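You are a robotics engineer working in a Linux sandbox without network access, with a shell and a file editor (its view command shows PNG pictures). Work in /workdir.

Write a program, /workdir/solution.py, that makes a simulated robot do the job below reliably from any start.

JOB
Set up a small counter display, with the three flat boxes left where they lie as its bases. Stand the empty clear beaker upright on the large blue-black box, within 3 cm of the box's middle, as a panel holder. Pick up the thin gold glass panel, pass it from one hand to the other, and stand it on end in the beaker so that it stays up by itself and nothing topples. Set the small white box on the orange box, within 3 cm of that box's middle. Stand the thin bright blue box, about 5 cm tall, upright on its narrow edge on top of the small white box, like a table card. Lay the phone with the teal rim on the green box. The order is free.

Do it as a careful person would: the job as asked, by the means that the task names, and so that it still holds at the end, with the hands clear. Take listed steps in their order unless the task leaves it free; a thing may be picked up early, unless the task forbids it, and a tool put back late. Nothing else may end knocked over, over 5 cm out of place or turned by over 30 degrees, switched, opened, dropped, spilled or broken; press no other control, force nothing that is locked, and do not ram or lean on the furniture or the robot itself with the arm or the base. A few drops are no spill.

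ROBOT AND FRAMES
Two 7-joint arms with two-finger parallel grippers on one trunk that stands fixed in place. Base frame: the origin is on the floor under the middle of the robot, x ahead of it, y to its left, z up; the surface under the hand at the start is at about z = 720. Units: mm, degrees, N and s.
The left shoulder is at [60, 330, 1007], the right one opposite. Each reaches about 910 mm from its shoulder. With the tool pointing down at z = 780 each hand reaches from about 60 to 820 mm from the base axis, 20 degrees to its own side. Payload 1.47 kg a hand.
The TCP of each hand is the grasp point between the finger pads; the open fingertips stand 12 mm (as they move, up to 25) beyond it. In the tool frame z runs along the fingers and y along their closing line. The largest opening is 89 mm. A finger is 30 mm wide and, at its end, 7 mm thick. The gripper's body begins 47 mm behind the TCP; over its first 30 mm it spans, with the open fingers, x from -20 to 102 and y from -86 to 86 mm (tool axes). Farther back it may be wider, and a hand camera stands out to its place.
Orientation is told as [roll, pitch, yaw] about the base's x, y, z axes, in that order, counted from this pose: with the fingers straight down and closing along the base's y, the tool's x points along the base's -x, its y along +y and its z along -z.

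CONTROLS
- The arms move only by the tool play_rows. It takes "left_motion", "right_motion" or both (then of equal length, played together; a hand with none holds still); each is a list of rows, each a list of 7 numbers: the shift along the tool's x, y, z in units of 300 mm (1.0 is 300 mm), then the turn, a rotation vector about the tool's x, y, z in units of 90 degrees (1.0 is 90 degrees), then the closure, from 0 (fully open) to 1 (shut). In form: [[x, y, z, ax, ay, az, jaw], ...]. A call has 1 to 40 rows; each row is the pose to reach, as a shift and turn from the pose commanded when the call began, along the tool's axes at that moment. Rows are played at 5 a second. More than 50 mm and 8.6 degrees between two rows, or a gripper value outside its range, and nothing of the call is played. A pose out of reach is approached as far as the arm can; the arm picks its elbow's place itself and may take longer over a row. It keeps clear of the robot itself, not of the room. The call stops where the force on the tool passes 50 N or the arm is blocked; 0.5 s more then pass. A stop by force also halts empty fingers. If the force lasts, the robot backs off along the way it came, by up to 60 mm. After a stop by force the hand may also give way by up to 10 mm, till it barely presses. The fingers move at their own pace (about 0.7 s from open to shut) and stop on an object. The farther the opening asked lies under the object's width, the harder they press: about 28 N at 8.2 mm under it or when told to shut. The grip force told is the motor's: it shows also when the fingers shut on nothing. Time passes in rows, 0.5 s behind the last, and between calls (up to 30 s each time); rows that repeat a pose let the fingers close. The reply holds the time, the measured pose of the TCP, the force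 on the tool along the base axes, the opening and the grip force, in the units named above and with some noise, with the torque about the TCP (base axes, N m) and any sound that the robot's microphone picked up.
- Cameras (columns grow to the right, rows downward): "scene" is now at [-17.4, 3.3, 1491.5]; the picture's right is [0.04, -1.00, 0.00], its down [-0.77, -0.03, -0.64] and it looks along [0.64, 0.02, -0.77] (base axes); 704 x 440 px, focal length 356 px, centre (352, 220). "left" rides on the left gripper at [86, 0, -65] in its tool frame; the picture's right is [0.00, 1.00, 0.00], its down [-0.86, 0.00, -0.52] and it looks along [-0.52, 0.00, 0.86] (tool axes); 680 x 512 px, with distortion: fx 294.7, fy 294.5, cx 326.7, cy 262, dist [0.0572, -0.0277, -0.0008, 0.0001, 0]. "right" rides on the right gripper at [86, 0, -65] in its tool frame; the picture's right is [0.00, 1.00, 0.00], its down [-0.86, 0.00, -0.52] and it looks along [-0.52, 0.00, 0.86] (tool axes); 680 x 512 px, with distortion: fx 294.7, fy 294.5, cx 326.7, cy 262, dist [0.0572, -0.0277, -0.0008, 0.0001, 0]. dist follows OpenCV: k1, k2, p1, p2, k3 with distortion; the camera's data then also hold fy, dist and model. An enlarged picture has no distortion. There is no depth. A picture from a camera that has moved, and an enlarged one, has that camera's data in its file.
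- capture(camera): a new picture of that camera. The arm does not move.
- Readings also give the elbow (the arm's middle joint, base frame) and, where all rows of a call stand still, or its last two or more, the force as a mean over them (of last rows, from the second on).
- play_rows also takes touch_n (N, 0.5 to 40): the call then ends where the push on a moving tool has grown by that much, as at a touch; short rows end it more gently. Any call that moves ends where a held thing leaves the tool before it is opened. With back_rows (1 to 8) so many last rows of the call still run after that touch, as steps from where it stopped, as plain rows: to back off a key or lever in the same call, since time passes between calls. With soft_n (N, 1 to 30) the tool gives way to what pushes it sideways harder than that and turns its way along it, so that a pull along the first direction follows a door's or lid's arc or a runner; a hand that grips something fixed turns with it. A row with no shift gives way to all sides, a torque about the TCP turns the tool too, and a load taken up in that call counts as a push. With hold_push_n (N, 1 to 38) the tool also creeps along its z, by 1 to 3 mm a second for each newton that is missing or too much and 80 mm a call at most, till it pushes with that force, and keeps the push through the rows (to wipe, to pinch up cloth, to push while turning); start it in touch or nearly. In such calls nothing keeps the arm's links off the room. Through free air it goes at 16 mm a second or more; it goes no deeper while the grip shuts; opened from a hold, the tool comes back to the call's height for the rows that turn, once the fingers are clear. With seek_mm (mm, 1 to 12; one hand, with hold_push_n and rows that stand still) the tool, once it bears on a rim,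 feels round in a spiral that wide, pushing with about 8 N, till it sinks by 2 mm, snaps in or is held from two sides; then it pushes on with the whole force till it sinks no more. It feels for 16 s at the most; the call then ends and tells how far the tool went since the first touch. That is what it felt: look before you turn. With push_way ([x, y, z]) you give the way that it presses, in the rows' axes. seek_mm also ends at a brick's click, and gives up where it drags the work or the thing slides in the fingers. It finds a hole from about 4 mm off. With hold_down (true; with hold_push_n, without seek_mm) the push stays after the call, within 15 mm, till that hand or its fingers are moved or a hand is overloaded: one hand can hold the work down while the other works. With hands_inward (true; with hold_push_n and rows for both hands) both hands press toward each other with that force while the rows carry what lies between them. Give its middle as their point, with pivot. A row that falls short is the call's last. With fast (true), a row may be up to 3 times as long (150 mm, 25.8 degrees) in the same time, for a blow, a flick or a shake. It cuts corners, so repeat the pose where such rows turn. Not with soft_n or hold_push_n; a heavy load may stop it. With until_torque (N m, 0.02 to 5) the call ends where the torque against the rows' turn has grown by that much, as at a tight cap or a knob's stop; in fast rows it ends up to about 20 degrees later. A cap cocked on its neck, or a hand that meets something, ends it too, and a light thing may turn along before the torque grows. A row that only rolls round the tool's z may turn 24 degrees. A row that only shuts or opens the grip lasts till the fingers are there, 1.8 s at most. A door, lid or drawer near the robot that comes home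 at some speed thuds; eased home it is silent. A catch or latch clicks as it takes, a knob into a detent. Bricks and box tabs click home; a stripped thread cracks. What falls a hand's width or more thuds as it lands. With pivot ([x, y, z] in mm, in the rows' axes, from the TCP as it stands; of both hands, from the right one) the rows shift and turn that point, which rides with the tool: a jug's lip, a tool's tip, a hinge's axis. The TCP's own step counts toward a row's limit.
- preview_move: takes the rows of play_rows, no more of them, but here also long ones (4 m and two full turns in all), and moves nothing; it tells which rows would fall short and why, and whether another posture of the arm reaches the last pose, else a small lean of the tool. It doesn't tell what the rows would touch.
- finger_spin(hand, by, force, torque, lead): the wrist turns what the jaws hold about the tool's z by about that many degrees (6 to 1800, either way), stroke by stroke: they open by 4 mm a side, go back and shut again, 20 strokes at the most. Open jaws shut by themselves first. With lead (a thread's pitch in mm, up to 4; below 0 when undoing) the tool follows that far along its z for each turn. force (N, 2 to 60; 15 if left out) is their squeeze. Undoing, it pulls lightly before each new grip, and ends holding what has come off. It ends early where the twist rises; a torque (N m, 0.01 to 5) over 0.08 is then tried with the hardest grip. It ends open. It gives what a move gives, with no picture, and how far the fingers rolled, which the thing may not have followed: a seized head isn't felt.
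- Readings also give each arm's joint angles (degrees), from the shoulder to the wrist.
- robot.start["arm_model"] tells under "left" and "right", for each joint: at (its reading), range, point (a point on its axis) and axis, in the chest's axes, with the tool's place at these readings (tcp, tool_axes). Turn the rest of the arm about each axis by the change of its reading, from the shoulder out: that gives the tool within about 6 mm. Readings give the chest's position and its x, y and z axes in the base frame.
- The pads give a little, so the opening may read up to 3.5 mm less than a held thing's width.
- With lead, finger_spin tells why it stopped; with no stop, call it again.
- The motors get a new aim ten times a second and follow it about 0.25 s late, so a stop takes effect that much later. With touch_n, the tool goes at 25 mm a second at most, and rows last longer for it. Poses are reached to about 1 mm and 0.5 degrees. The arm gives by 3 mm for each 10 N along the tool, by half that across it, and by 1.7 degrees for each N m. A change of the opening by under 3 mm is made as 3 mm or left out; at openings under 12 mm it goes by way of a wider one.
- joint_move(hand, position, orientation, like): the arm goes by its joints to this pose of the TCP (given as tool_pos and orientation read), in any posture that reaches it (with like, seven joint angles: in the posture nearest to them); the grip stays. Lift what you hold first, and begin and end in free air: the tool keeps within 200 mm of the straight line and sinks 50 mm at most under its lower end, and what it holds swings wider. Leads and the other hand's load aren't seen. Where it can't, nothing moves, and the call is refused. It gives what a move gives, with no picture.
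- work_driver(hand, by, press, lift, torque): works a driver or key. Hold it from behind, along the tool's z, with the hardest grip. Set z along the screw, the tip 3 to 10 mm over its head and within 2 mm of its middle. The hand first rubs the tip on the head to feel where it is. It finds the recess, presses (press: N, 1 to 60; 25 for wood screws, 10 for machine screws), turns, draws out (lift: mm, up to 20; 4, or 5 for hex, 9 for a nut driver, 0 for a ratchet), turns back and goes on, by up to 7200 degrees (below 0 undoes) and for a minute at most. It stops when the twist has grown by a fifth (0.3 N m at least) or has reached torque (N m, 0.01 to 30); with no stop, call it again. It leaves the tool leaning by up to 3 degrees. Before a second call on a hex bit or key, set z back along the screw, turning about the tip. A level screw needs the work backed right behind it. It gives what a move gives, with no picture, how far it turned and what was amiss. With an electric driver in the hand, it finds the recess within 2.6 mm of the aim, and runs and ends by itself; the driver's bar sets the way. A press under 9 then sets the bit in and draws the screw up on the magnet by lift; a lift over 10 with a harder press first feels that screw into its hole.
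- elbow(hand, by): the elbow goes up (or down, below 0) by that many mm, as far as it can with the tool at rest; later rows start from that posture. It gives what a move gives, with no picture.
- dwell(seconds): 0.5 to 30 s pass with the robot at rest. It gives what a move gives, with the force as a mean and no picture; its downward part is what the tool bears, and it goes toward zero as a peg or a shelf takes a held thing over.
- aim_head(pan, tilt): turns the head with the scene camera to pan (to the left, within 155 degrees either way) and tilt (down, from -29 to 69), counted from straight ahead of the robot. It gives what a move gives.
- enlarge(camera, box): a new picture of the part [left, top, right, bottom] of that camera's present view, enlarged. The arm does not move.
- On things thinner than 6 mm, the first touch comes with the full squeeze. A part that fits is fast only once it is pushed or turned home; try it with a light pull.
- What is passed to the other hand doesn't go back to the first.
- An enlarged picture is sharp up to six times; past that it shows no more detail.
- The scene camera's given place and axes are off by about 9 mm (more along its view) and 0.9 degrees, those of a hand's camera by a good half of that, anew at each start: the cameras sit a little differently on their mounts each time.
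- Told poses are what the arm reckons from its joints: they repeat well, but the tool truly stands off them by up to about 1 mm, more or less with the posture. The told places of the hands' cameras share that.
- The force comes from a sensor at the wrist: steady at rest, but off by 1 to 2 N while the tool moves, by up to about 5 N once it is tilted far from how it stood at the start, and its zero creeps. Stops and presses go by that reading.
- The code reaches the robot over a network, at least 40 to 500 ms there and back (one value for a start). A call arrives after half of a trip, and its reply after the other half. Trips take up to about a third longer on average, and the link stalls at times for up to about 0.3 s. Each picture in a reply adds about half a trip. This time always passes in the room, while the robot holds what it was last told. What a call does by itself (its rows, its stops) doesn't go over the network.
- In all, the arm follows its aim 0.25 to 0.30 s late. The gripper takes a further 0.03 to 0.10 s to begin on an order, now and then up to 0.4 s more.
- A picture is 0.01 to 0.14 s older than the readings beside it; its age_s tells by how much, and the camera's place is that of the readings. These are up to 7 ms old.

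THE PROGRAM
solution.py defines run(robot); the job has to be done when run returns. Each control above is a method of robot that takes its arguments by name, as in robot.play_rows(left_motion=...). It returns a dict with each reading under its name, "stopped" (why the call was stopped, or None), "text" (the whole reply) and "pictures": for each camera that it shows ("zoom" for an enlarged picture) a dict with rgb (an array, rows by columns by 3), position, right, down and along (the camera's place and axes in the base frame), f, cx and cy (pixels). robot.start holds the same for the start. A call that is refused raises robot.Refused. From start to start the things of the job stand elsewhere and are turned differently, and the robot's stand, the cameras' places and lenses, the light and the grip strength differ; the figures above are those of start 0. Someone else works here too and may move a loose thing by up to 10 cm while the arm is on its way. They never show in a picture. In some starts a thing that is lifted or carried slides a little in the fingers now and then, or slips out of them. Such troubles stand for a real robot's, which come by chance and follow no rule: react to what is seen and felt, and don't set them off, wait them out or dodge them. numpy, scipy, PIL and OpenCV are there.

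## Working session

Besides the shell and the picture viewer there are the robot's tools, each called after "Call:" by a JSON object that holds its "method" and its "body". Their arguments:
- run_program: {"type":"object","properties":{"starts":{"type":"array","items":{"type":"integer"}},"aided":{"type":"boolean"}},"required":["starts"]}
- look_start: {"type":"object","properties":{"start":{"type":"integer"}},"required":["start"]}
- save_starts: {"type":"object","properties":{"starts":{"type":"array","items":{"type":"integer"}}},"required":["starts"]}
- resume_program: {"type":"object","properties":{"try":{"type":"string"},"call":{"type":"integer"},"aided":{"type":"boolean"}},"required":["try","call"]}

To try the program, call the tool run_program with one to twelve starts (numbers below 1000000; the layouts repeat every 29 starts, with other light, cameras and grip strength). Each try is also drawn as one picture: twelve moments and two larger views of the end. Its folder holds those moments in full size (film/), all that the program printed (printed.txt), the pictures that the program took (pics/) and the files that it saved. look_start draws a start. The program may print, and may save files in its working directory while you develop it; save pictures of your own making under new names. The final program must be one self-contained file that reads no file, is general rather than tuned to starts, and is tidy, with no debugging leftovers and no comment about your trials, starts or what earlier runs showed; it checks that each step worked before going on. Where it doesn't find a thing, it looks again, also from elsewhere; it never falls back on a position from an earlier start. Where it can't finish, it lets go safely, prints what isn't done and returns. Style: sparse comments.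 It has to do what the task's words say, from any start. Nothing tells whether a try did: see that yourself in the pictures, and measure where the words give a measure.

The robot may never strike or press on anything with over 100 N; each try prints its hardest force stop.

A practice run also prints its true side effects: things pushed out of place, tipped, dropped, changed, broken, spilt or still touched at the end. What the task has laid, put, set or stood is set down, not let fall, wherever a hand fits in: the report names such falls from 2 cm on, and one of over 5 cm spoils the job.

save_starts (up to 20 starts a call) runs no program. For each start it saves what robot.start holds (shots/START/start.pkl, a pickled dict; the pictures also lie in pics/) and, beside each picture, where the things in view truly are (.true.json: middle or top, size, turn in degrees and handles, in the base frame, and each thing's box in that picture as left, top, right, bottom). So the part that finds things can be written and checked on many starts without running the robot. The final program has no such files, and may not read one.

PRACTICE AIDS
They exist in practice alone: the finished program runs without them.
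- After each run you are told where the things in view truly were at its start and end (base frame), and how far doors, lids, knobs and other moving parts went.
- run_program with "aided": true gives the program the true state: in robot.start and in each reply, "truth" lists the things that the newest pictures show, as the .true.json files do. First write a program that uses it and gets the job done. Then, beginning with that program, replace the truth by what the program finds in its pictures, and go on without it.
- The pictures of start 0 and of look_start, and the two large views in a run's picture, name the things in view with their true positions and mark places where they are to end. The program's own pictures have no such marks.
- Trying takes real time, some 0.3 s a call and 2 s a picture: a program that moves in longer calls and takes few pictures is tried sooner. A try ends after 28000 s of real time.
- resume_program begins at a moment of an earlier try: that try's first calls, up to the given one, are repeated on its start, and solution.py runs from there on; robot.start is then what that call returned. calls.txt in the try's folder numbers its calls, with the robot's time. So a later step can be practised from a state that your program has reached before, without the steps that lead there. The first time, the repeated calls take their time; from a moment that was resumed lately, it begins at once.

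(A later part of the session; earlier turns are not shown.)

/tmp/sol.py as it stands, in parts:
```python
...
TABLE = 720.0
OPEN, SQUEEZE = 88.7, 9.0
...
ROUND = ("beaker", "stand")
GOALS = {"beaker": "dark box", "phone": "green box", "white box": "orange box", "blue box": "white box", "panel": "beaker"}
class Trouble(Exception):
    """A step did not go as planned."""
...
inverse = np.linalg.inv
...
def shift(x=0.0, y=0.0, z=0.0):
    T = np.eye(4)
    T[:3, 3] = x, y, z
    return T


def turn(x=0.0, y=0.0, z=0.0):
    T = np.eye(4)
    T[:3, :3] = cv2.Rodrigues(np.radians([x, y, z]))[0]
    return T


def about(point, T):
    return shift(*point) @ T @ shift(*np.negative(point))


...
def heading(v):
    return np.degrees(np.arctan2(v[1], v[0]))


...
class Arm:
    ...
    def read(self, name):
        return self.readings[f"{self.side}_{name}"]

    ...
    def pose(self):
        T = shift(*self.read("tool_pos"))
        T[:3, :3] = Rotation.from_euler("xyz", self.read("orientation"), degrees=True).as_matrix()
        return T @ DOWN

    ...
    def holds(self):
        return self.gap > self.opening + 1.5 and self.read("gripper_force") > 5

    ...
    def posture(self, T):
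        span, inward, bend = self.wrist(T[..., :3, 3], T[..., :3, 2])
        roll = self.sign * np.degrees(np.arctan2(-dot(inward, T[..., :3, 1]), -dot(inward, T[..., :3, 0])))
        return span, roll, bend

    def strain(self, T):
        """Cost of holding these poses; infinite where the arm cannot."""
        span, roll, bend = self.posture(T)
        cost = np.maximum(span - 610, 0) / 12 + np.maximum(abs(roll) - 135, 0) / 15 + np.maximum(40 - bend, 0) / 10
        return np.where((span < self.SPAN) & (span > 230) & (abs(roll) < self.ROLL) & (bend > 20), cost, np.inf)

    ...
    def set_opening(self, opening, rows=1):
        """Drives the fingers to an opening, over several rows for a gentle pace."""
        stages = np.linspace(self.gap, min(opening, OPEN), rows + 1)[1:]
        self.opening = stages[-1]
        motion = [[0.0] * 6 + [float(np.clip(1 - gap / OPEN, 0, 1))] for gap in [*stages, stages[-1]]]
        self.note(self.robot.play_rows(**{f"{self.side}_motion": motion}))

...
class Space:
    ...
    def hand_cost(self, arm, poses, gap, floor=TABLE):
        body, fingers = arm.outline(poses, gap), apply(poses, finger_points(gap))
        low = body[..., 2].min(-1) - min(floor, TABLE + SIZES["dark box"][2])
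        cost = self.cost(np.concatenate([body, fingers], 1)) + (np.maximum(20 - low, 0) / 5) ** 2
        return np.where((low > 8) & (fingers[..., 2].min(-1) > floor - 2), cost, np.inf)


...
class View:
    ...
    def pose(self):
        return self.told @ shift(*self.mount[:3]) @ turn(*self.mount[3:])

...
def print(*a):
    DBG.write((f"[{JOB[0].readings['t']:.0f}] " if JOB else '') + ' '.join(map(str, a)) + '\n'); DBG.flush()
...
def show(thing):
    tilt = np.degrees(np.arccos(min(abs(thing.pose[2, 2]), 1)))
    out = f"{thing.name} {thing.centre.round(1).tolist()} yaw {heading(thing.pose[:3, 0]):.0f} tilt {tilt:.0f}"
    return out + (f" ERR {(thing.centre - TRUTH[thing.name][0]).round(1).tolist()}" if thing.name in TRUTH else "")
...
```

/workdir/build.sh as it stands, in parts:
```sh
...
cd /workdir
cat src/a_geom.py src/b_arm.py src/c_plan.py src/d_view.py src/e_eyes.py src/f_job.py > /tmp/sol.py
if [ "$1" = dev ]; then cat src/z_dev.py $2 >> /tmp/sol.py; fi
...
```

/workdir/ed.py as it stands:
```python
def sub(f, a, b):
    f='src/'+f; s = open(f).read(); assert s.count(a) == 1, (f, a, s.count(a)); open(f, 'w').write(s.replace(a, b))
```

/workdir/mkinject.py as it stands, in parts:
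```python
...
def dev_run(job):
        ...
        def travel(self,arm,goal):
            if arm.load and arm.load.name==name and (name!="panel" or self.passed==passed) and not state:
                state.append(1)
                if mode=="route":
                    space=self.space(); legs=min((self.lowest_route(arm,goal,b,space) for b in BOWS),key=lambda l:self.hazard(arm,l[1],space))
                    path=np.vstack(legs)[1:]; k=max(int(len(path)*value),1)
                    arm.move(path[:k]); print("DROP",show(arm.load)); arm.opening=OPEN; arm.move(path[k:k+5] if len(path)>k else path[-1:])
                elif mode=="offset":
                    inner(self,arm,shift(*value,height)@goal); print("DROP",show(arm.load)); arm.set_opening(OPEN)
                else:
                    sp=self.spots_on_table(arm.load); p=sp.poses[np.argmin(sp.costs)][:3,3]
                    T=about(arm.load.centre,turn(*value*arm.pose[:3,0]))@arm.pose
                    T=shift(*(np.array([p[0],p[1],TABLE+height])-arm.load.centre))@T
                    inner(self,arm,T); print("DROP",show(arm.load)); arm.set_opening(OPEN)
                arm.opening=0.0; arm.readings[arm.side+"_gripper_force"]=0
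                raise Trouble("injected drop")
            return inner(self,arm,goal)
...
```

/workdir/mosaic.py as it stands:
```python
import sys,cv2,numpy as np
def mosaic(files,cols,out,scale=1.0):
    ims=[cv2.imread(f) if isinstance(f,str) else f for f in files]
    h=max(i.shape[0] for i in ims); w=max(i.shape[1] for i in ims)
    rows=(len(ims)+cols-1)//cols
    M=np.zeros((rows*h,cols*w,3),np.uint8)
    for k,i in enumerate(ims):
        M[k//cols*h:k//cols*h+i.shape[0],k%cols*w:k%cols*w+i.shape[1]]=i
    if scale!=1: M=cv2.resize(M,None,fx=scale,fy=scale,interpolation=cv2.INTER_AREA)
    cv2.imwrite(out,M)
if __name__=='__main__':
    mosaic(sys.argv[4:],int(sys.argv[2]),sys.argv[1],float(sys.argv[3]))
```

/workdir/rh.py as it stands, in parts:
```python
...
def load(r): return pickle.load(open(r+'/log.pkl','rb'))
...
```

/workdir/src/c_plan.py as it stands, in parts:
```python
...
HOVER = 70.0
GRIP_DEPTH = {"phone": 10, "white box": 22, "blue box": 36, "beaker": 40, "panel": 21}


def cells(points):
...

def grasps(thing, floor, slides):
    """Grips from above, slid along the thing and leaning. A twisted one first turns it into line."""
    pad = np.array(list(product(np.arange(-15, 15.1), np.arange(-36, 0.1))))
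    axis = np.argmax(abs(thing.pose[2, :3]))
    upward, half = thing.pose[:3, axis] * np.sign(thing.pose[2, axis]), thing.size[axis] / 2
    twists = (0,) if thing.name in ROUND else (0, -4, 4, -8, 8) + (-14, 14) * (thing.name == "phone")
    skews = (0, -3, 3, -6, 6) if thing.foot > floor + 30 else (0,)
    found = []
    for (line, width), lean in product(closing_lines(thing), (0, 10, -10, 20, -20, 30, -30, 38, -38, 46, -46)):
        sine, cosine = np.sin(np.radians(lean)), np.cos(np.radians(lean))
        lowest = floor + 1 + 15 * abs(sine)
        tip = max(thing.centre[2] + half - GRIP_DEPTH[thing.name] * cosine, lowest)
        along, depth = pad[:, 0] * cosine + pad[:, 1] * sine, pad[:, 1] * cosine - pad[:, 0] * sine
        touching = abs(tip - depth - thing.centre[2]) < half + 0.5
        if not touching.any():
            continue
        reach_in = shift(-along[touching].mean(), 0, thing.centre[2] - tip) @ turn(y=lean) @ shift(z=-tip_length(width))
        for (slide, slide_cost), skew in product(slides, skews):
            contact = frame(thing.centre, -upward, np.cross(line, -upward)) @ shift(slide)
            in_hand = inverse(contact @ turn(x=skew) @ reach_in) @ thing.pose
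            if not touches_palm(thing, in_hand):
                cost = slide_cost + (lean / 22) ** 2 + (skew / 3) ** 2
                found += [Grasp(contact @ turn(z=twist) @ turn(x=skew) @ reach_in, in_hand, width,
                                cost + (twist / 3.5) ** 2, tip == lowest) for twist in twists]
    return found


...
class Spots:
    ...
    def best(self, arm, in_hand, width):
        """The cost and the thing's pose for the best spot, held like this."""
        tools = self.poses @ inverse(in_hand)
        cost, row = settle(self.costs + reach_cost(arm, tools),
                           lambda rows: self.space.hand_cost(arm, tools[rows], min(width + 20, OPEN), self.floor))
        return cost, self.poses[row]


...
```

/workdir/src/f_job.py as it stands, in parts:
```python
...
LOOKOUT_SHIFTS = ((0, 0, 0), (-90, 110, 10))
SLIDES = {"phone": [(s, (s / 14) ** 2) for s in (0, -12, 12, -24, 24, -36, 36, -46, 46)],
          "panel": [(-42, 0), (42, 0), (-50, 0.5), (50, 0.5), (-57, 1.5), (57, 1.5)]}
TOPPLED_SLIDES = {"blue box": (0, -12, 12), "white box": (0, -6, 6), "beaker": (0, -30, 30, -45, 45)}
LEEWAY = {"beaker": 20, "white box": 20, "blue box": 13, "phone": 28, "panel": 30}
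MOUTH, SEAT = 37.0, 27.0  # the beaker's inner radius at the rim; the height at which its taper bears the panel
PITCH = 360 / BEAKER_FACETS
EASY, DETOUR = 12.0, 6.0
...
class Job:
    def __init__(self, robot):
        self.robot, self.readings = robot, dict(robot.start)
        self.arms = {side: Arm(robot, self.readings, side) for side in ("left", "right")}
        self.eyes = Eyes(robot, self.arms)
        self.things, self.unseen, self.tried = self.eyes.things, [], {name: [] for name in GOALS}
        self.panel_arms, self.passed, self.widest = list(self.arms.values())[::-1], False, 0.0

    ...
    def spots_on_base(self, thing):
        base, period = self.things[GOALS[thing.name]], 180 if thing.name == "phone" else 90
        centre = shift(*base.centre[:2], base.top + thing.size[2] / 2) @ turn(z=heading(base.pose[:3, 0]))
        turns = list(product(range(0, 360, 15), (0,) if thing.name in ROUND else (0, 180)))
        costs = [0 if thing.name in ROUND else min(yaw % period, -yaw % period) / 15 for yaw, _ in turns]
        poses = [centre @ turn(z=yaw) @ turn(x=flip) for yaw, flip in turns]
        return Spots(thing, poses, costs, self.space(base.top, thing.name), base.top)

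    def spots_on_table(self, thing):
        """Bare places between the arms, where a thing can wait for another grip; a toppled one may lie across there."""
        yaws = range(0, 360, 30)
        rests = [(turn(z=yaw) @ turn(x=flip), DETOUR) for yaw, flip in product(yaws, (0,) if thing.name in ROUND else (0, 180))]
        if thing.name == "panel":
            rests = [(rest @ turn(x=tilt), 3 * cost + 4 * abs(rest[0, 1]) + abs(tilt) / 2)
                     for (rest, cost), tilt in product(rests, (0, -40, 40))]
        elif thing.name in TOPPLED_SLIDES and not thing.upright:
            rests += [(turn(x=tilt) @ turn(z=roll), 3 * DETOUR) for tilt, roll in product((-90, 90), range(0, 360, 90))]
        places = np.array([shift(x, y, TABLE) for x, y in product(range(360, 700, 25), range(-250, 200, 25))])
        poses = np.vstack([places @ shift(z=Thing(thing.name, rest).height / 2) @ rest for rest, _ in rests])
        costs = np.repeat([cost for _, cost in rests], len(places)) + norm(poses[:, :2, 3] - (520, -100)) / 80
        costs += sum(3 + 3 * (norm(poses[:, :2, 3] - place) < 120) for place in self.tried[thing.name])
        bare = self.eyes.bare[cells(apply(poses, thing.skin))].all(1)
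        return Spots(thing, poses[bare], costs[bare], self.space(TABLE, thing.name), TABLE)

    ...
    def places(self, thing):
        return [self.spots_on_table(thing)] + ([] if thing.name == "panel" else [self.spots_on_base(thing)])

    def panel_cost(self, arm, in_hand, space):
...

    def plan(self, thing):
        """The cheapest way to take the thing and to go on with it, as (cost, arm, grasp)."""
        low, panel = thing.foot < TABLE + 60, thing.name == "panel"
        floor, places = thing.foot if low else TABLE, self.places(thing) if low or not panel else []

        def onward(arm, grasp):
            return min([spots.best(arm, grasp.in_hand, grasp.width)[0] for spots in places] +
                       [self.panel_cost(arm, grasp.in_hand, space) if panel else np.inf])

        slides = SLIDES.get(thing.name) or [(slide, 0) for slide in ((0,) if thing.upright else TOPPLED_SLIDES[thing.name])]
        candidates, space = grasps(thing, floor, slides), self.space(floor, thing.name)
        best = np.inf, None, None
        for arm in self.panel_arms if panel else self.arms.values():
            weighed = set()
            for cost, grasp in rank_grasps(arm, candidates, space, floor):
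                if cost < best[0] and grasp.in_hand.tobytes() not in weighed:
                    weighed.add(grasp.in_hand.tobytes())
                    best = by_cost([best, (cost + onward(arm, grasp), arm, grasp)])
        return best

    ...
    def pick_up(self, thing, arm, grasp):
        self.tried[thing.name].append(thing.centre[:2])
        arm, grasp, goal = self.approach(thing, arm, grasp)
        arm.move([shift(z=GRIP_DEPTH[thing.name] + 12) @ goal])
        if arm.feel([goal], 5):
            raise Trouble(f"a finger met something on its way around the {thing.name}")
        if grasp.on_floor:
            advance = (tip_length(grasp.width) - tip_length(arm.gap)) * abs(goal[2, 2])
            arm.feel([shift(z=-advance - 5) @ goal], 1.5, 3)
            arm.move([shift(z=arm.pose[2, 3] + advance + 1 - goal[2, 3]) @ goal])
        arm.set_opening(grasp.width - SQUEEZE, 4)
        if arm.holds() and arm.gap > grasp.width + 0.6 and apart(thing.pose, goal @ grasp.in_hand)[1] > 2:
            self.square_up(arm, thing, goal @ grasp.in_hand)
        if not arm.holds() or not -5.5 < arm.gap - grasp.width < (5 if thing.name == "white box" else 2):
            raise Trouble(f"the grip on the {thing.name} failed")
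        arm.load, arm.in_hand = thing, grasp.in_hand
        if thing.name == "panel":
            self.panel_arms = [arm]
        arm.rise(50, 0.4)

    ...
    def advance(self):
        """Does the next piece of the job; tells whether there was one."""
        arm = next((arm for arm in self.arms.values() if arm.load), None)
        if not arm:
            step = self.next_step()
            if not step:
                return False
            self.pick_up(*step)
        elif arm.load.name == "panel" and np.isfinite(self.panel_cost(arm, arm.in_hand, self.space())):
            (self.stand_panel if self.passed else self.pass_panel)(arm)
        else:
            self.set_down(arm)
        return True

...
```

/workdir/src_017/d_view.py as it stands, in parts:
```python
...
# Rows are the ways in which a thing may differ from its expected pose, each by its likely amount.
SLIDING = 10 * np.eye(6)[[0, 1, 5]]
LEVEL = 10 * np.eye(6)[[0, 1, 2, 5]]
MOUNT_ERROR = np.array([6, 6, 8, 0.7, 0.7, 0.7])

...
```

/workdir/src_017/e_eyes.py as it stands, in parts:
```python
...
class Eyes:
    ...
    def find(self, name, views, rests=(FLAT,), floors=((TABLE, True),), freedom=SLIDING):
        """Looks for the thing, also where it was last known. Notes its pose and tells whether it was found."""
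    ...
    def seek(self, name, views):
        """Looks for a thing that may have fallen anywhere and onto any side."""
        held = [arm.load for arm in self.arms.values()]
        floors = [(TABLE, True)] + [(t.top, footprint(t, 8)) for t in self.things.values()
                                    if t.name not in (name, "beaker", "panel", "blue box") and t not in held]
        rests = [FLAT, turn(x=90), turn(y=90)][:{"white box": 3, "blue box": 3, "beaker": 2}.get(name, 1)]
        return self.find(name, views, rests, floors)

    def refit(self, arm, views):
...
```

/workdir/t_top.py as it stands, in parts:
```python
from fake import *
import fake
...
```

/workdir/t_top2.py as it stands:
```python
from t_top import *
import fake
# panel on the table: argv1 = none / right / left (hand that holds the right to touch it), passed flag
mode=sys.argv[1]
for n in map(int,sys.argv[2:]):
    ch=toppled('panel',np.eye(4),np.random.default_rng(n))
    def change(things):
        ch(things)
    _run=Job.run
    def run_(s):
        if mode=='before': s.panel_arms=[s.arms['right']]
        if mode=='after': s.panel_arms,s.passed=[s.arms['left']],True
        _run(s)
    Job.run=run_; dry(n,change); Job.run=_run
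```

```bash
cd /workdir && export OMP_NUM_THREADS=1 OPENBLAS_NUM_THREADS=1 && awk -F'[][]' '$2>=222 && $2<=268' runs/017_start144/dbg.txt | grep -v "!! \|review" | cut -c1-230 | head -24; grep -n "review\|sweep\|pick_up" runs/017_start12/dbg.txt | head -14 | cut -c1-120; cat show.py
```

```text
[222]   < feel True left [478.6, -58.7, 910.9] [-0.4, -1.3, 20.6] gap 70.7 grip 27.0 F [-0.7, -0.3, 0.8] span 513 J [42, 21, 1, 99, -2, 59, -115] stopped in row 10 (left hand): the force on the tool changed by as muc 
[222]   > let_go (call 104 pic 25) panel [479.9, -59.0, 856.0] yaw -70 tilt 90 ERR [2.9, -2.0, -117.0]
[224]    < set_opening left 89 gap 88.7 grip 0.0 F [-0.8, -0.2, 0.2] 
[225]       truth beaker ([479.0, -59.0, 813.0], -173.0, 0) [755.0, 870.0]
[225]       truth panel ([478.0, -59.0, 857.0], -170.0, 91) [782.0, 932.0]
[225]   < track True panel [478.4, -59.0, 856.0] yaw -69 tilt 90 ERR [0.4, 0.0, -1.0] share [0.24, 0.35, 0.22, 0.83] 
[225]  < plan phone cost 25.6 left 
[225]  > pick_up (call 108 pic 27) phone left own 19.7 lean 38
[236]     elbow left 
[237]   < travel left [750.2, 58.0, 815.3] [0.0, 38.2, -135.7] gap 88.7 grip 0.1 F [-1.3, 0.0, 0.5] span 618 J [40, 62, -18, 58, -26, 55, 91]  
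[237]   < track True phone [756.3, 67.4, 724.0] yaw 148 tilt 0 ERR [0.3, 0.4, 0.0] share [0.0, 0.0, 0.0, 0.82] 
[240]   < feel True left [748.5, 56.4, 747.1] [0.3, 37.8, -136.1] gap 88.7 grip 0.2 F [-1.0, -0.1, 1.3] span 620 J [40, 69, -19, 56, -26, 50, 94] stopped in row 5 (left hand): the force on the tool changed by as much 
[240] Setback: a finger met something on its way around the phone
[242]  < set_opening left 89 gap 88.7 grip 0.2 F [-1.1, 0.0, 0.9] 
[248]   < travel left [359.6, 498.1, 1052.7] [-0.2, 0.2, -89.8] gap 88.7 grip 0.0 F [-0.7, -0.5, 0.0] span 397 J [14, -33, -33, 127, -17, 82, 78]  
[248]     joint_move left 
[250]       truth phone ([668.0, 43.0, 724.0], 148.0, 0) [720.0, 728.0]
[250]   < track True panel [477.3, -58.4, 856.0] yaw -70 tilt 90 ERR [-0.7, 0.6, -1.0] share [0.19, 0.22, 0.27, 0.68] 
[250]   < track True blue box [513.5, 217.6, 796.0] yaw 84 tilt 0 ERR [-0.5, 0.6, 0.0] share [1.0, 1.0, 1.0, 1.0] 
[250]   < track True phone [668.8, 43.6, 724.0] yaw 148 tilt 0 ERR [0.8, 0.6, 0.0] share [0.07, 0.08, 0.06, 0.03] 
[250]   < track True green box [492.7, -352.1, 731.0] yaw 109 tilt 0 ERR [0.7, 0.9, -0.0] share [1.0, 1.0, 1.0, 1.0] 
[250]  < plan phone cost 8.3 right cpu 1.6
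[250]  > pick_up (call 122 pic 32) phone right own 0.7 lean 0
[259]   < travel right [661.9, 34.2, 809.4] [0.1, 0.0, -121.6] gap 88.3 grip 0.0 F [-0.5, 0.5, -0.2] span 629 J [22, 62, 20, 51, -19, 70, -20]  
4:[1]   > sweep (call 1 pic 0) 
19:[56]   < sweep [] 
33:[56]  > pick_up (call 28 pic 11) beaker left own 0.0 lean 0
47:[91]  > review (call 40 pic 12) 
57:[100]   > sweep (call 46 pic 16) 
71:[154]   < sweep ['beaker'] 
73:[154]  < review [] cpu 6.6
75:[154]  > pick_up (call 71 pic 26) beaker left own 3.0 lean 38
97:[199]  > pick_up (call 93 pic 28) phone right own 0.8 lean 20
112:[242]  > review (call 110 pic 30) 
120:[246]   > sweep (call 115 pic 34) 
134:[300]   < sweep ['phone'] 
136:[300]  < review [] cpu 4.8
138:[300]  > pick_up (call 140 pic 44) white box left own 0.2 lean 10
import pickle,sys,cv2
from mosaic import mosaic
log=pickle.load(open(sys.argv[1]+'/log.pkl','rb'))
if len(sys.argv)==2: print([(k,e['camera'][0],e['tag']) for k,e in enumerate(log)])
else:
    ims=[]
    for k in sys.argv[2:]:
        e=log[int(k)]; im=cv2.imdecode(e['picture']['rgb'],1)[...,::-1].copy(); cv2.putText(im,f"{k} {e['camera']} {e['tag']}",(5,18),0,.6,(255,0,255),2); ims.append(im)
    mosaic(ims,3 if len(ims)>4 else 2,'v/m.png',0.72 if len(ims)>4 else 1)
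```

```bash
cd /workdir && export OMP_NUM_THREADS=1 OPENBLAS_NUM_THREADS=1 && python3 show.py runs/017_start12 24 25 26 21
```

```text
(no output)
```

View /workdir/v/m.png

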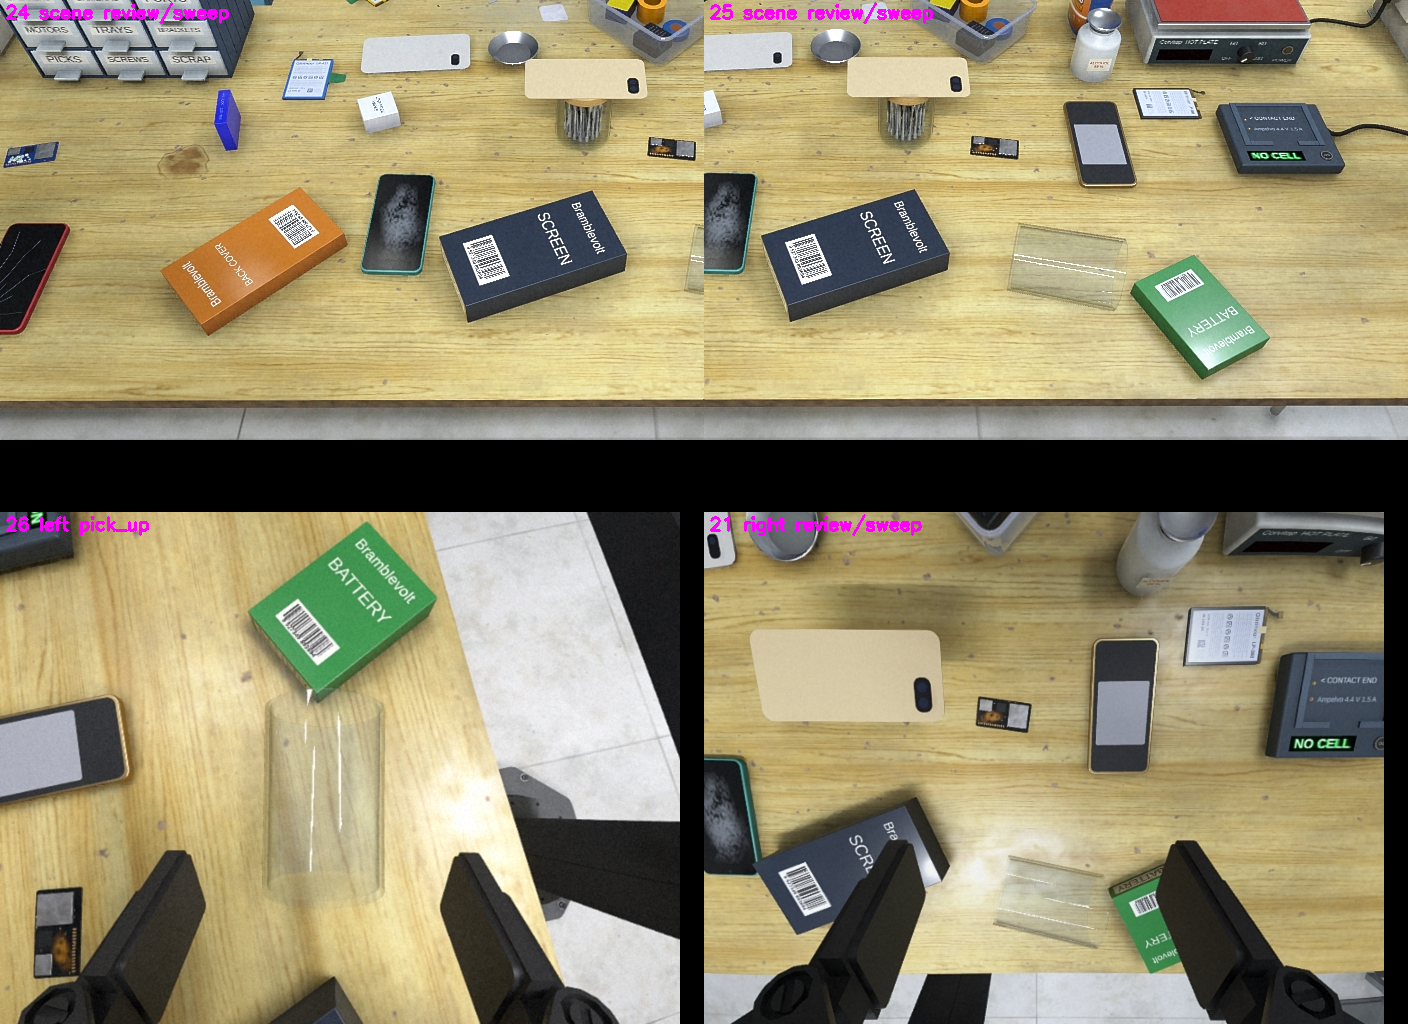

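```bash
cd /workdir && sed -n 75,96p runs/017_start12/dbg.txt | grep -v travel | cut -c1-200; echo; for r in runs/016_* runs/017_start{0,2,5,8}; do grep -B8 "< gauge" $r/dbg.txt | grep -o "gap 7[0-9.]* grip [1-9][0-9.]*" | awk '{printf $2" "}'; grep -m1 -o "gap 7[0-9.]* grip [1-9][0-9.]*" $r/dbg.txt; done
```

```text
[154]  > pick_up (call 71 pic 26) beaker left own 3.0 lean 38
[166]   < track True beaker [488.4, -217.0, 760.0] yaw 167 tilt 90 ERR [0.4, -0.0, 1.0] share [0.53, 0.42, 0.66, 0.9] 
[171]   < feel False left [497.3, -175.1, 781.1] [-0.1, 38.0, 77.3] gap 88.8 grip 0.1 F [-0.3, 0.3, 0.9] span 519 J [18, 48, 30, 96, 28, 27, -90]  
[173]   < set_opening left 71 gap 75.2 grip 18.0 F [0.2, -0.6, 3.0] 
[175]  > set_down (call 78 pic 27) beaker left
[179]       truth beaker ([524.0, 14.0, 852.0], 26.0, 179) [793.0, 910.0]
[179]   < track True dark box [517.4, 12.0, 737.5] yaw 22 tilt 0 ERR [-3.6, -2.0, 0.5] share [0.23, 0.17, 0.2, 0.82] 
[182]    < feel False left [501.1, 6.3, 861.0] [-0.3, -51.9, 21.4] gap 75.2 grip 17.8 F [0.3, -0.4, -0.4] span 397 J [44, 19, 8, 122, -77, 53, -50]  
[184]    < feel True left [501.6, 6.0, 856.0] [0.0, -51.8, 21.2] gap 75.2 grip 17.8 F [0.6, -0.6, -0.1] span 398 J [44, 20, 8, 121, -77, 53, -50] stopped in row 7 (left hand): the force on the tool ch
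[184]   < lower True above goal 0.1 
[184]   > let_go (call 82 pic 28) beaker [520.7, 13.4, 812.5] yaw 111 tilt 0 ERR [-3.3, -0.6, -39.5]
[185]     < set_opening left 89 gap 88.8 grip 0.1 F [0.3, -0.7, 0.0] 
[188]     < set_opening left 66 gap 74.9 grip 18.5 F [0.4, -0.7, 0.2] 
[189]     < set_opening left 89 gap 88.8 grip 0.0 F [0.8, -0.4, -0.2] 
[192]     < set_opening left 66 gap 75.2 grip 19.0 F [0.4, -0.2, 0.0] 
[193]     < set_opening left 89 gap 88.8 grip 0.1 F [0.6, -0.4, -0.1] 
[195]     < set_opening left 66 gap 74.9 grip 18.6 F [0.4, -0.9, 0.0] 
[195]    < gauge widest 8.3 
[197]    < set_opening left 89 gap 88.4 grip 0.0 F [0.5, -0.8, -0.3] 
[199]  < plan phone cost 1.9 right 

78.4 79.2 78.4 gap 76.8 grip 19.6
78.3 76.8 78.3 gap 78.9 grip 27.0
78.5 76.8 78.5 gap 79.2 grip 17.8
78.5 79.3 78.5 gap 76.7 grip 26.3
78.4 78.8 78.4 gap 77.2 grip 16.8
78.7 77.3 78.7 gap 79.2 grip 20.6
78.4 77.1 78.4 gap 79.2 grip 27.1
78.4 79.2 78.4 gap 76.8 grip 19.0
78.8 77.2 78.4 gap 78.8 grip 25.8
78.5 79.2 78.9 gap 76.9 grip 18.8
78.4 79.2 78.4 gap 76.8 grip 20.8
78.4 77.2 78.4 gap 78.7 grip 21.3
78.7 77.2 78.4 gap 78.7 grip 26.6
78.4 79.2 78.4 gap 77.3 grip 21.2
78.8 79.2 78.8 gap 76.9 grip 18.5
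78.9 79.2 78.5 gap 77.2 grip 18.7
```

```bash
cd /workdir && export OMP_NUM_THREADS=1 OPENBLAS_NUM_THREADS=1 && python3 - <<'EOF'
from ed import sub
sub('f_job.py','''SLIDES = {"phone": [(s, (s / 14) ** 2) for s in (0, -12, 12, -24, 24, -36, 36, -46, 46)],
          "panel": [(-42, 0), (42, 0), (-50, 0.5), (50, 0.5), (-57, 1.5), (57, 1.5)]}
TOPPLED_SLIDES = {"blue box": (0, -12, 12), "white box": (0, -6, 6), "beaker": (0, -30, 30, -45, 45)}
''','')
sub('c_plan.py','''def grasps(thing, floor, slides):
''','''def slides(thing, floor):
    """How far from its middle a thing may be gripped, each with its cost."""
    if thing.name in TOPPLED_SLIDES:
        return [(slide, 0) for slide in ((0,) if thing.upright else TOPPLED_SLIDES[thing.name])]
    if thing.foot > floor + 30:
        return [(-42, 0), (42, 0), (-50, 0.5), (50, 0.5), (-57, 1.5), (57, 1.5)]
    return [(slide, (slide / 14) ** 2) for slide in (0, -12, 12, -24, 24, -36, 36, -46, 46)]


def grasps(thing, floor):
''')
sub('c_plan.py','''product(slides, skews)''','''product(slides(thing, floor), skews)''')
sub('c_plan.py','''"beaker": 40, "panel": 21}
''','''"beaker": 40, "panel": 21}
TOPPLED_SLIDES = {"blue box": (0, -12, 12), "white box": (0, -6, 6), "beaker": (-45, 45)}
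''')
sub('c_plan.py','''        lowest = floor + 1 + 15 * abs(sine)
        tip = max(thing.centre[2] + half - GRIP_DEPTH[thing.name] * cosine, lowest)
''','''        lowest = floor + 15 * abs(sine)
        tip = max(thing.centre[2] + (-8 if rolling else half - GRIP_DEPTH[thing.name] * cosine), lowest)
''')
sub('c_plan.py','''    found = []
    for (line, width), lean''','''    rolling, found = thing.name in ROUND and not thing.upright, []
    for (line, width), lean''')
sub('f_job.py','''        base, period = self.things[GOALS[thing.name]], 180 if thing.name == "phone" else 90
        centre = shift(*base.centre[:2], base.top + thing.size[2] / 2) @ turn(z=heading(base.pose[:3, 0]))
''','''        base, period = self.things[GOALS[thing.name]], 90 if thing.name.endswith("box") else 180
        along = 0 if base.name in ROUND else heading(base.pose[:3, 0])
        centre = shift(*base.centre[:2], base.top + thing.size[2] / 2) @ turn(z=along)
''')
sub('f_job.py','''        yaws = range(0, 360, 30)
        rests = [(turn(z=yaw) @ turn(x=flip), DETOUR) for yaw, flip in product(yaws, (0,) if thing.name in ROUND else (0, 180))]
        if thing.name == "panel":
            rests = [(rest @ turn(x=tilt), 3 * cost + 4 * abs(rest[0, 1]) + abs(tilt) / 2)
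                     for (rest, cost), tilt in product(rests, (0, -40, 40))]
        elif thing.name in TOPPLED_SLIDES and not thing.upright:
''','''        tilts = {"beaker": (0,), "panel": (0, -40, 40, -140, 140)}.get(thing.name, (0, 180))
        rests = [(turn(z=yaw) @ turn(x=tilt), DETOUR) for yaw, tilt in product(range(0, 360, 30), tilts)]
        if thing.name in TOPPLED_SLIDES and not thing.upright:
''')
sub('f_job.py','''        return [self.spots_on_table(thing)] + ([] if thing.name == "panel" else [self.spots_on_base(thing)])
''','''        """Where a thing may be laid. The panel is laid only across the beaker, where it can be gripped well."""
        return [self.spots_on_base(thing)] + ([] if thing.name == "panel" else [self.spots_on_table(thing)])
''')
sub('f_job.py','''        low, panel = thing.foot < TABLE + 60, thing.name == "panel"
        floor, places = thing.foot if low else TABLE, self.places(thing) if low or not panel else []

        def onward(arm, grasp):
            return min([spots.best(arm, grasp.in_hand, grasp.width)[0] for spots in places] +
                       [self.panel_cost(arm, grasp.in_hand, space) if panel else np.inf])

        slides = SLIDES.get(thing.name) or [(slide, 0) for slide in ((0,) if thing.upright else TOPPLED_SLIDES[thing.name])]
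        candidates, space = grasps(thing, floor, slides), self.space(floor, thing.name)
''','''        def onward(arm, grasp):
            if thing.name == "panel" and not grasp.on_floor:
                return self.panel_cost(arm, grasp.in_hand, space)
            return min(spots.best(arm, grasp.in_hand, grasp.width)[0] for spots in places)

        floor = thing.foot if thing.foot < TABLE + 60 else TABLE
        candidates, space, places = grasps(thing, floor), self.space(floor, thing.name), self.places(thing)
''')
sub('f_job.py','''self.panel_arms if panel else''','''self.panel_arms if thing.name == "panel" else''')
sub('f_job.py','''arm.pose[2, 3] + advance + 1 - goal[2, 3]''','''arm.pose[2, 3] + advance - 1.5 - goal[2, 3]''')
sub('f_job.py','''        if not arm.holds() or not -5.5 < arm.gap - grasp.width < (5 if thing.name == "white box" else 2):
            raise Trouble(f"the grip on the {thing.name} failed")
        arm.load, arm.in_hand = thing, grasp.in_hand
        if thing.name == "panel":
            self.panel_arms = [arm]
''','''        if not arm.holds() or not -6.5 < arm.gap - grasp.width < (5 if thing.name == "white box" else 2):
            raise Trouble(f"the grip on the {thing.name} failed")
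        if thing.name == "beaker" and not thing.upright and (arm.gap > FOOT) != (inverse(grasp.in_hand)[2, 3] > 0):
            thing.pose = thing.pose @ turn(x=180)
            raise Trouble("the beaker lies with its mouth the other way")
        arm.load, arm.in_hand = thing, grasp.in_hand
        if thing.name == "panel":
            self.panel_arms, self.pinched = [arm], grasp.on_floor
''')
sub('f_job.py','''        elif arm.load.name == "panel" and np.isfinite(self.panel_cost(arm, arm.in_hand, self.space())):
''','''        elif arm.load.name == "panel" and not self.pinched and np.isfinite(self.panel_cost(arm, arm.in_hand, self.space())):
''')
sub('f_job.py','''self.panel_arms, self.passed, self.widest = list(self.arms.values())[::-1], False, 0.0''','''self.panel_arms, self.passed, self.pinched, self.widest = list(self.arms.values())[::-1], False, False, 0.0''')
sub('f_job.py','''PITCH = 360''','''FOOT = 76.1  # a grip on the beaker's foot is narrower than this, one near its rim wider
PITCH = 360''')
EOF
(timeout 570 python3 t_top2.py after 0 1 2 3 4 6 7 8 9 10 > o1.txt 2>&1 &  (timeout 270 python3 t_top2.py before 0 1 2 3 4 6; timeout 290 python3 t_top.py beaker "turn(x=90)" 0 1 2 3 4 6)  > o2.txt 2>&1; wait); cat o1.txt o2.txt | sed -E 's/\[[a-z]+ +[0-9]+\]//g; s/ +/ /g; s/ \([0-9.]+\)//g' | cut -c1-200 | head -50
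```

```text
 at [621. -43.] 0 | beake l 0.0 | phone r 6.3 | white l 0.3 | blue l 0.2 | panel l 17.4 | panel l 5.2 t 228 cpu 5
 at [578. 11.] 1 | beake l 0.0 | phone r 9.6 | white l 0.2 | blue l 0.2 | panel l 0.0 | panel l 5.2 t 233 cpu 4
 at [661. 13.] 2 | beake r 0.0 | phone l 1.9 | white l 0.2 | blue l 0.2 | panel l 3.7 | panel l 5.2 t 224 cpu 4
 at [545. 3.] 3 | beake l 0.0 | phone l 4.0 | white l 0.5 | blue l 0.8 | panel l 0.0 | panel l 5.2 t 225 cpu 5
 at [595. -48.] 4 | beake l 0.0 | phone r 11.7 | white l 0.2 | blue l 0.2 | panel l 3.7 | panel l 5.2 t 253 cpu 5
 at [728. -68.] 6 | beake l 0.0 | phone l 0.2 | white l 1.3 | blue l 0.1 | panel l 14.6 | panel l 5.2 t 225 cpu 5
 at [690. 1.] 7 | beake r 0.0 | phone l 8.9 | white l 0.2 | blue l 0.0 | panel l 14.1 | panel l 5.2 t 233 cpu 5
 at [646. -70.] 8 | beake r 0.0 | white l 0.9 | blue l 0.2 | panel l 1.7 | panel l 5.2 | phone l 13.3 t 231 cpu 7
 at [678. -90.] 9 | beake r 0.0 | phone r 10.2 | white l 2.5 | blue l 0.0 | panel l 2.5 | panel l 5.2 t 230 cpu 5
 at [ 627. -161.] 10 | beake r 0.1 | phone r 0.9 | white l 0.2 | blue l 0.2 | panel l 16.4 | panel l 5.2 t 230 cpu 5
 at [621. -43.] 0 | beake l 0.0 | phone r 6.3 | white l 0.3 | blue l 0.2 | panel r 5.8 | panel r 3.3 t 255 cpu 7
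 at [578. 11.] 1 | beake l 0.0 | phone r 9.6 | white l 0.2 | blue l 0.2 | panel r 0.0 | panel r 3.3 t 255 cpu 6
 at [661. 13.] 2 | beake r 0.0 | phone l 1.9 | white l 0.2 | blue l 0.2 | panel r 0.2 | panel r 2.8 t 263 cpu 6
 at [545. 3.] 3 | beake l 0.0 | phone l 4.0 | white l 0.5 | blue l 0.8 | panel r 0.0 | panel r 3.3 t 250 cpu 6
 at [595. -48.] 4 | beake l 0.0 | phone r 11.7 | white l 0.2 | blue l 0.2 | panel r 3.7 | panel r 3.3 t 270 cpu 7
 at [728. -68.] 6 | beake l 0.0 | phone l 0.2 | white l 1.3 | blue l 0.1 | panel r 13.0 | panel r 3.6 t 263 cpu 7
 at [ 531. -166.] 0 | beake r 7.2 !s | white l 0.3 | blue l 0.2 | panel r 5.6 | phone l 13.6 -> [510, -175, 724] | phone r 1.2 t 252 cpu 12
 at [488. -65.] Setback: the beaker lies with its mouth the other way
1 | white l 0.2 | blue l 0.2 | phone l 14.2 | beake l 18.1 | beake l 3.0 | panel r 7.0 t 246 cpu 11
 at [ 517. -112.] 2 | beake r 3.3 | phone l 2.7 | white l 0.2 | blue l 0.2 | panel r 13.5 t 219 cpu 6
 at [ 308. -169.] 3 | beake r 4.7 | phone l 4.0 | white l 0.5 | blue l 0.8 | panel r 2.8 t 226 cpu 9
 at [ 546. -150.] 4 | white l 0.2 | blue l 0.2 | phone r 25.1 | beake r 13.1 | panel r 5.6 t 237 cpu 11
 at [598. -80.] Setback: the beaker lies with its mouth the other way
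6 | phone l 1.7 | white l 1.3 | blue l 0.1 | beake l 18.3 | beake l 3.0 | panel r 15.8 t 246 cpu 8
```

```bash
cd /workdir && export OMP_NUM_THREADS=1 OPENBLAS_NUM_THREADS=1 && python3 - <<'EOF'
from ed import sub
sub('e_eyes.py','''        """Looks for a thing that may have fallen anywhere and onto any side."""''','''        """Looks for a thing that may have fallen anywhere and onto any side, or leans on something."""''')
sub('e_eyes.py','''        return self.find(name, views, rests, floors)
''','''        return any(self.find(name, views, rests, floors, freedom) for freedom in (SLIDING, FREE))
''')
sub('d_view.py','''SLIDING = 10 * np.eye(6)[[0, 1, 5]]
LEVEL = 10 * np.eye(6)[[0, 1, 2, 5]]
''','''FREE = 10 * np.eye(6)
SLIDING, LEVEL = FREE[[0, 1, 5]], FREE[[0, 1, 2, 5]]
''')
sub('f_job.py','''floor = thing.foot if thing.foot < TABLE + 60 else TABLE''','''floor = thing.foot if TABLE < thing.foot < TABLE + 60 else TABLE''')
s=open('mkinject.py').read()
s=s.replace('''                else:
                    sp=self''','''                elif mode=="axis":
                    P=goal@arm.in_hand; d=P[:3,:3]@np.array([*value,0.0])
                    if d[0]*d[0]>d[1]*d[1] and d[0]<0 or d[1]*d[1]>=d[0]*d[0] and d[1]<0: d=-d
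                    inner(self,arm,shift(*d+[0,0,height])@goal); print("DROP",show(arm.load)); arm.set_opening(OPEN)
                else:
                    sp=self''').replace('''                    T=about(arm.load.centre,turn(*value*arm.pose[:3,0]))@arm.pose
                    T=shift(*(np.array([p[0],p[1],TABLE+height])-arm.load.centre))@T
''','''                    Ts=[shift(p[0],p[1],TABLE+height)@turn(z=a)@turn(*s*value*arm.pose[:3,0])@shift(*-arm.load.centre)@arm.pose for a in range(-90,91,30) for s in (1,-1)]
                    Ts=np.array(Ts); T=Ts[np.argmin(arm.strain(Ts)+self.space().hand_cost(arm,Ts,OPEN)-arm.posture(Ts)[2]/50)]
''')
open('mkinject.py','w').write(s)
EOF
python3 mkinject.py "{0:('panel',False,'bare',0,110),2:('panel',True,'route',0.3,0),15:('panel',False,'route',0.4,0),5:('blue box',0,'bare',35,70),8:('blue box',0,'bare',35,70),9:('white box',0,'bare',62,75),12:('beaker',0,'bare',35,110),17:('beaker',0,'bare',45,100),13:('phone',0,'axis',(0,78),0),11:('phone',0,'axis',(55,0),0),19:('phone',0,'axis',(30,70),0),6:('panel',True,'bare',0,110)}" && ./build.sh dev extra.py
```

```text
1486 solution.py
```

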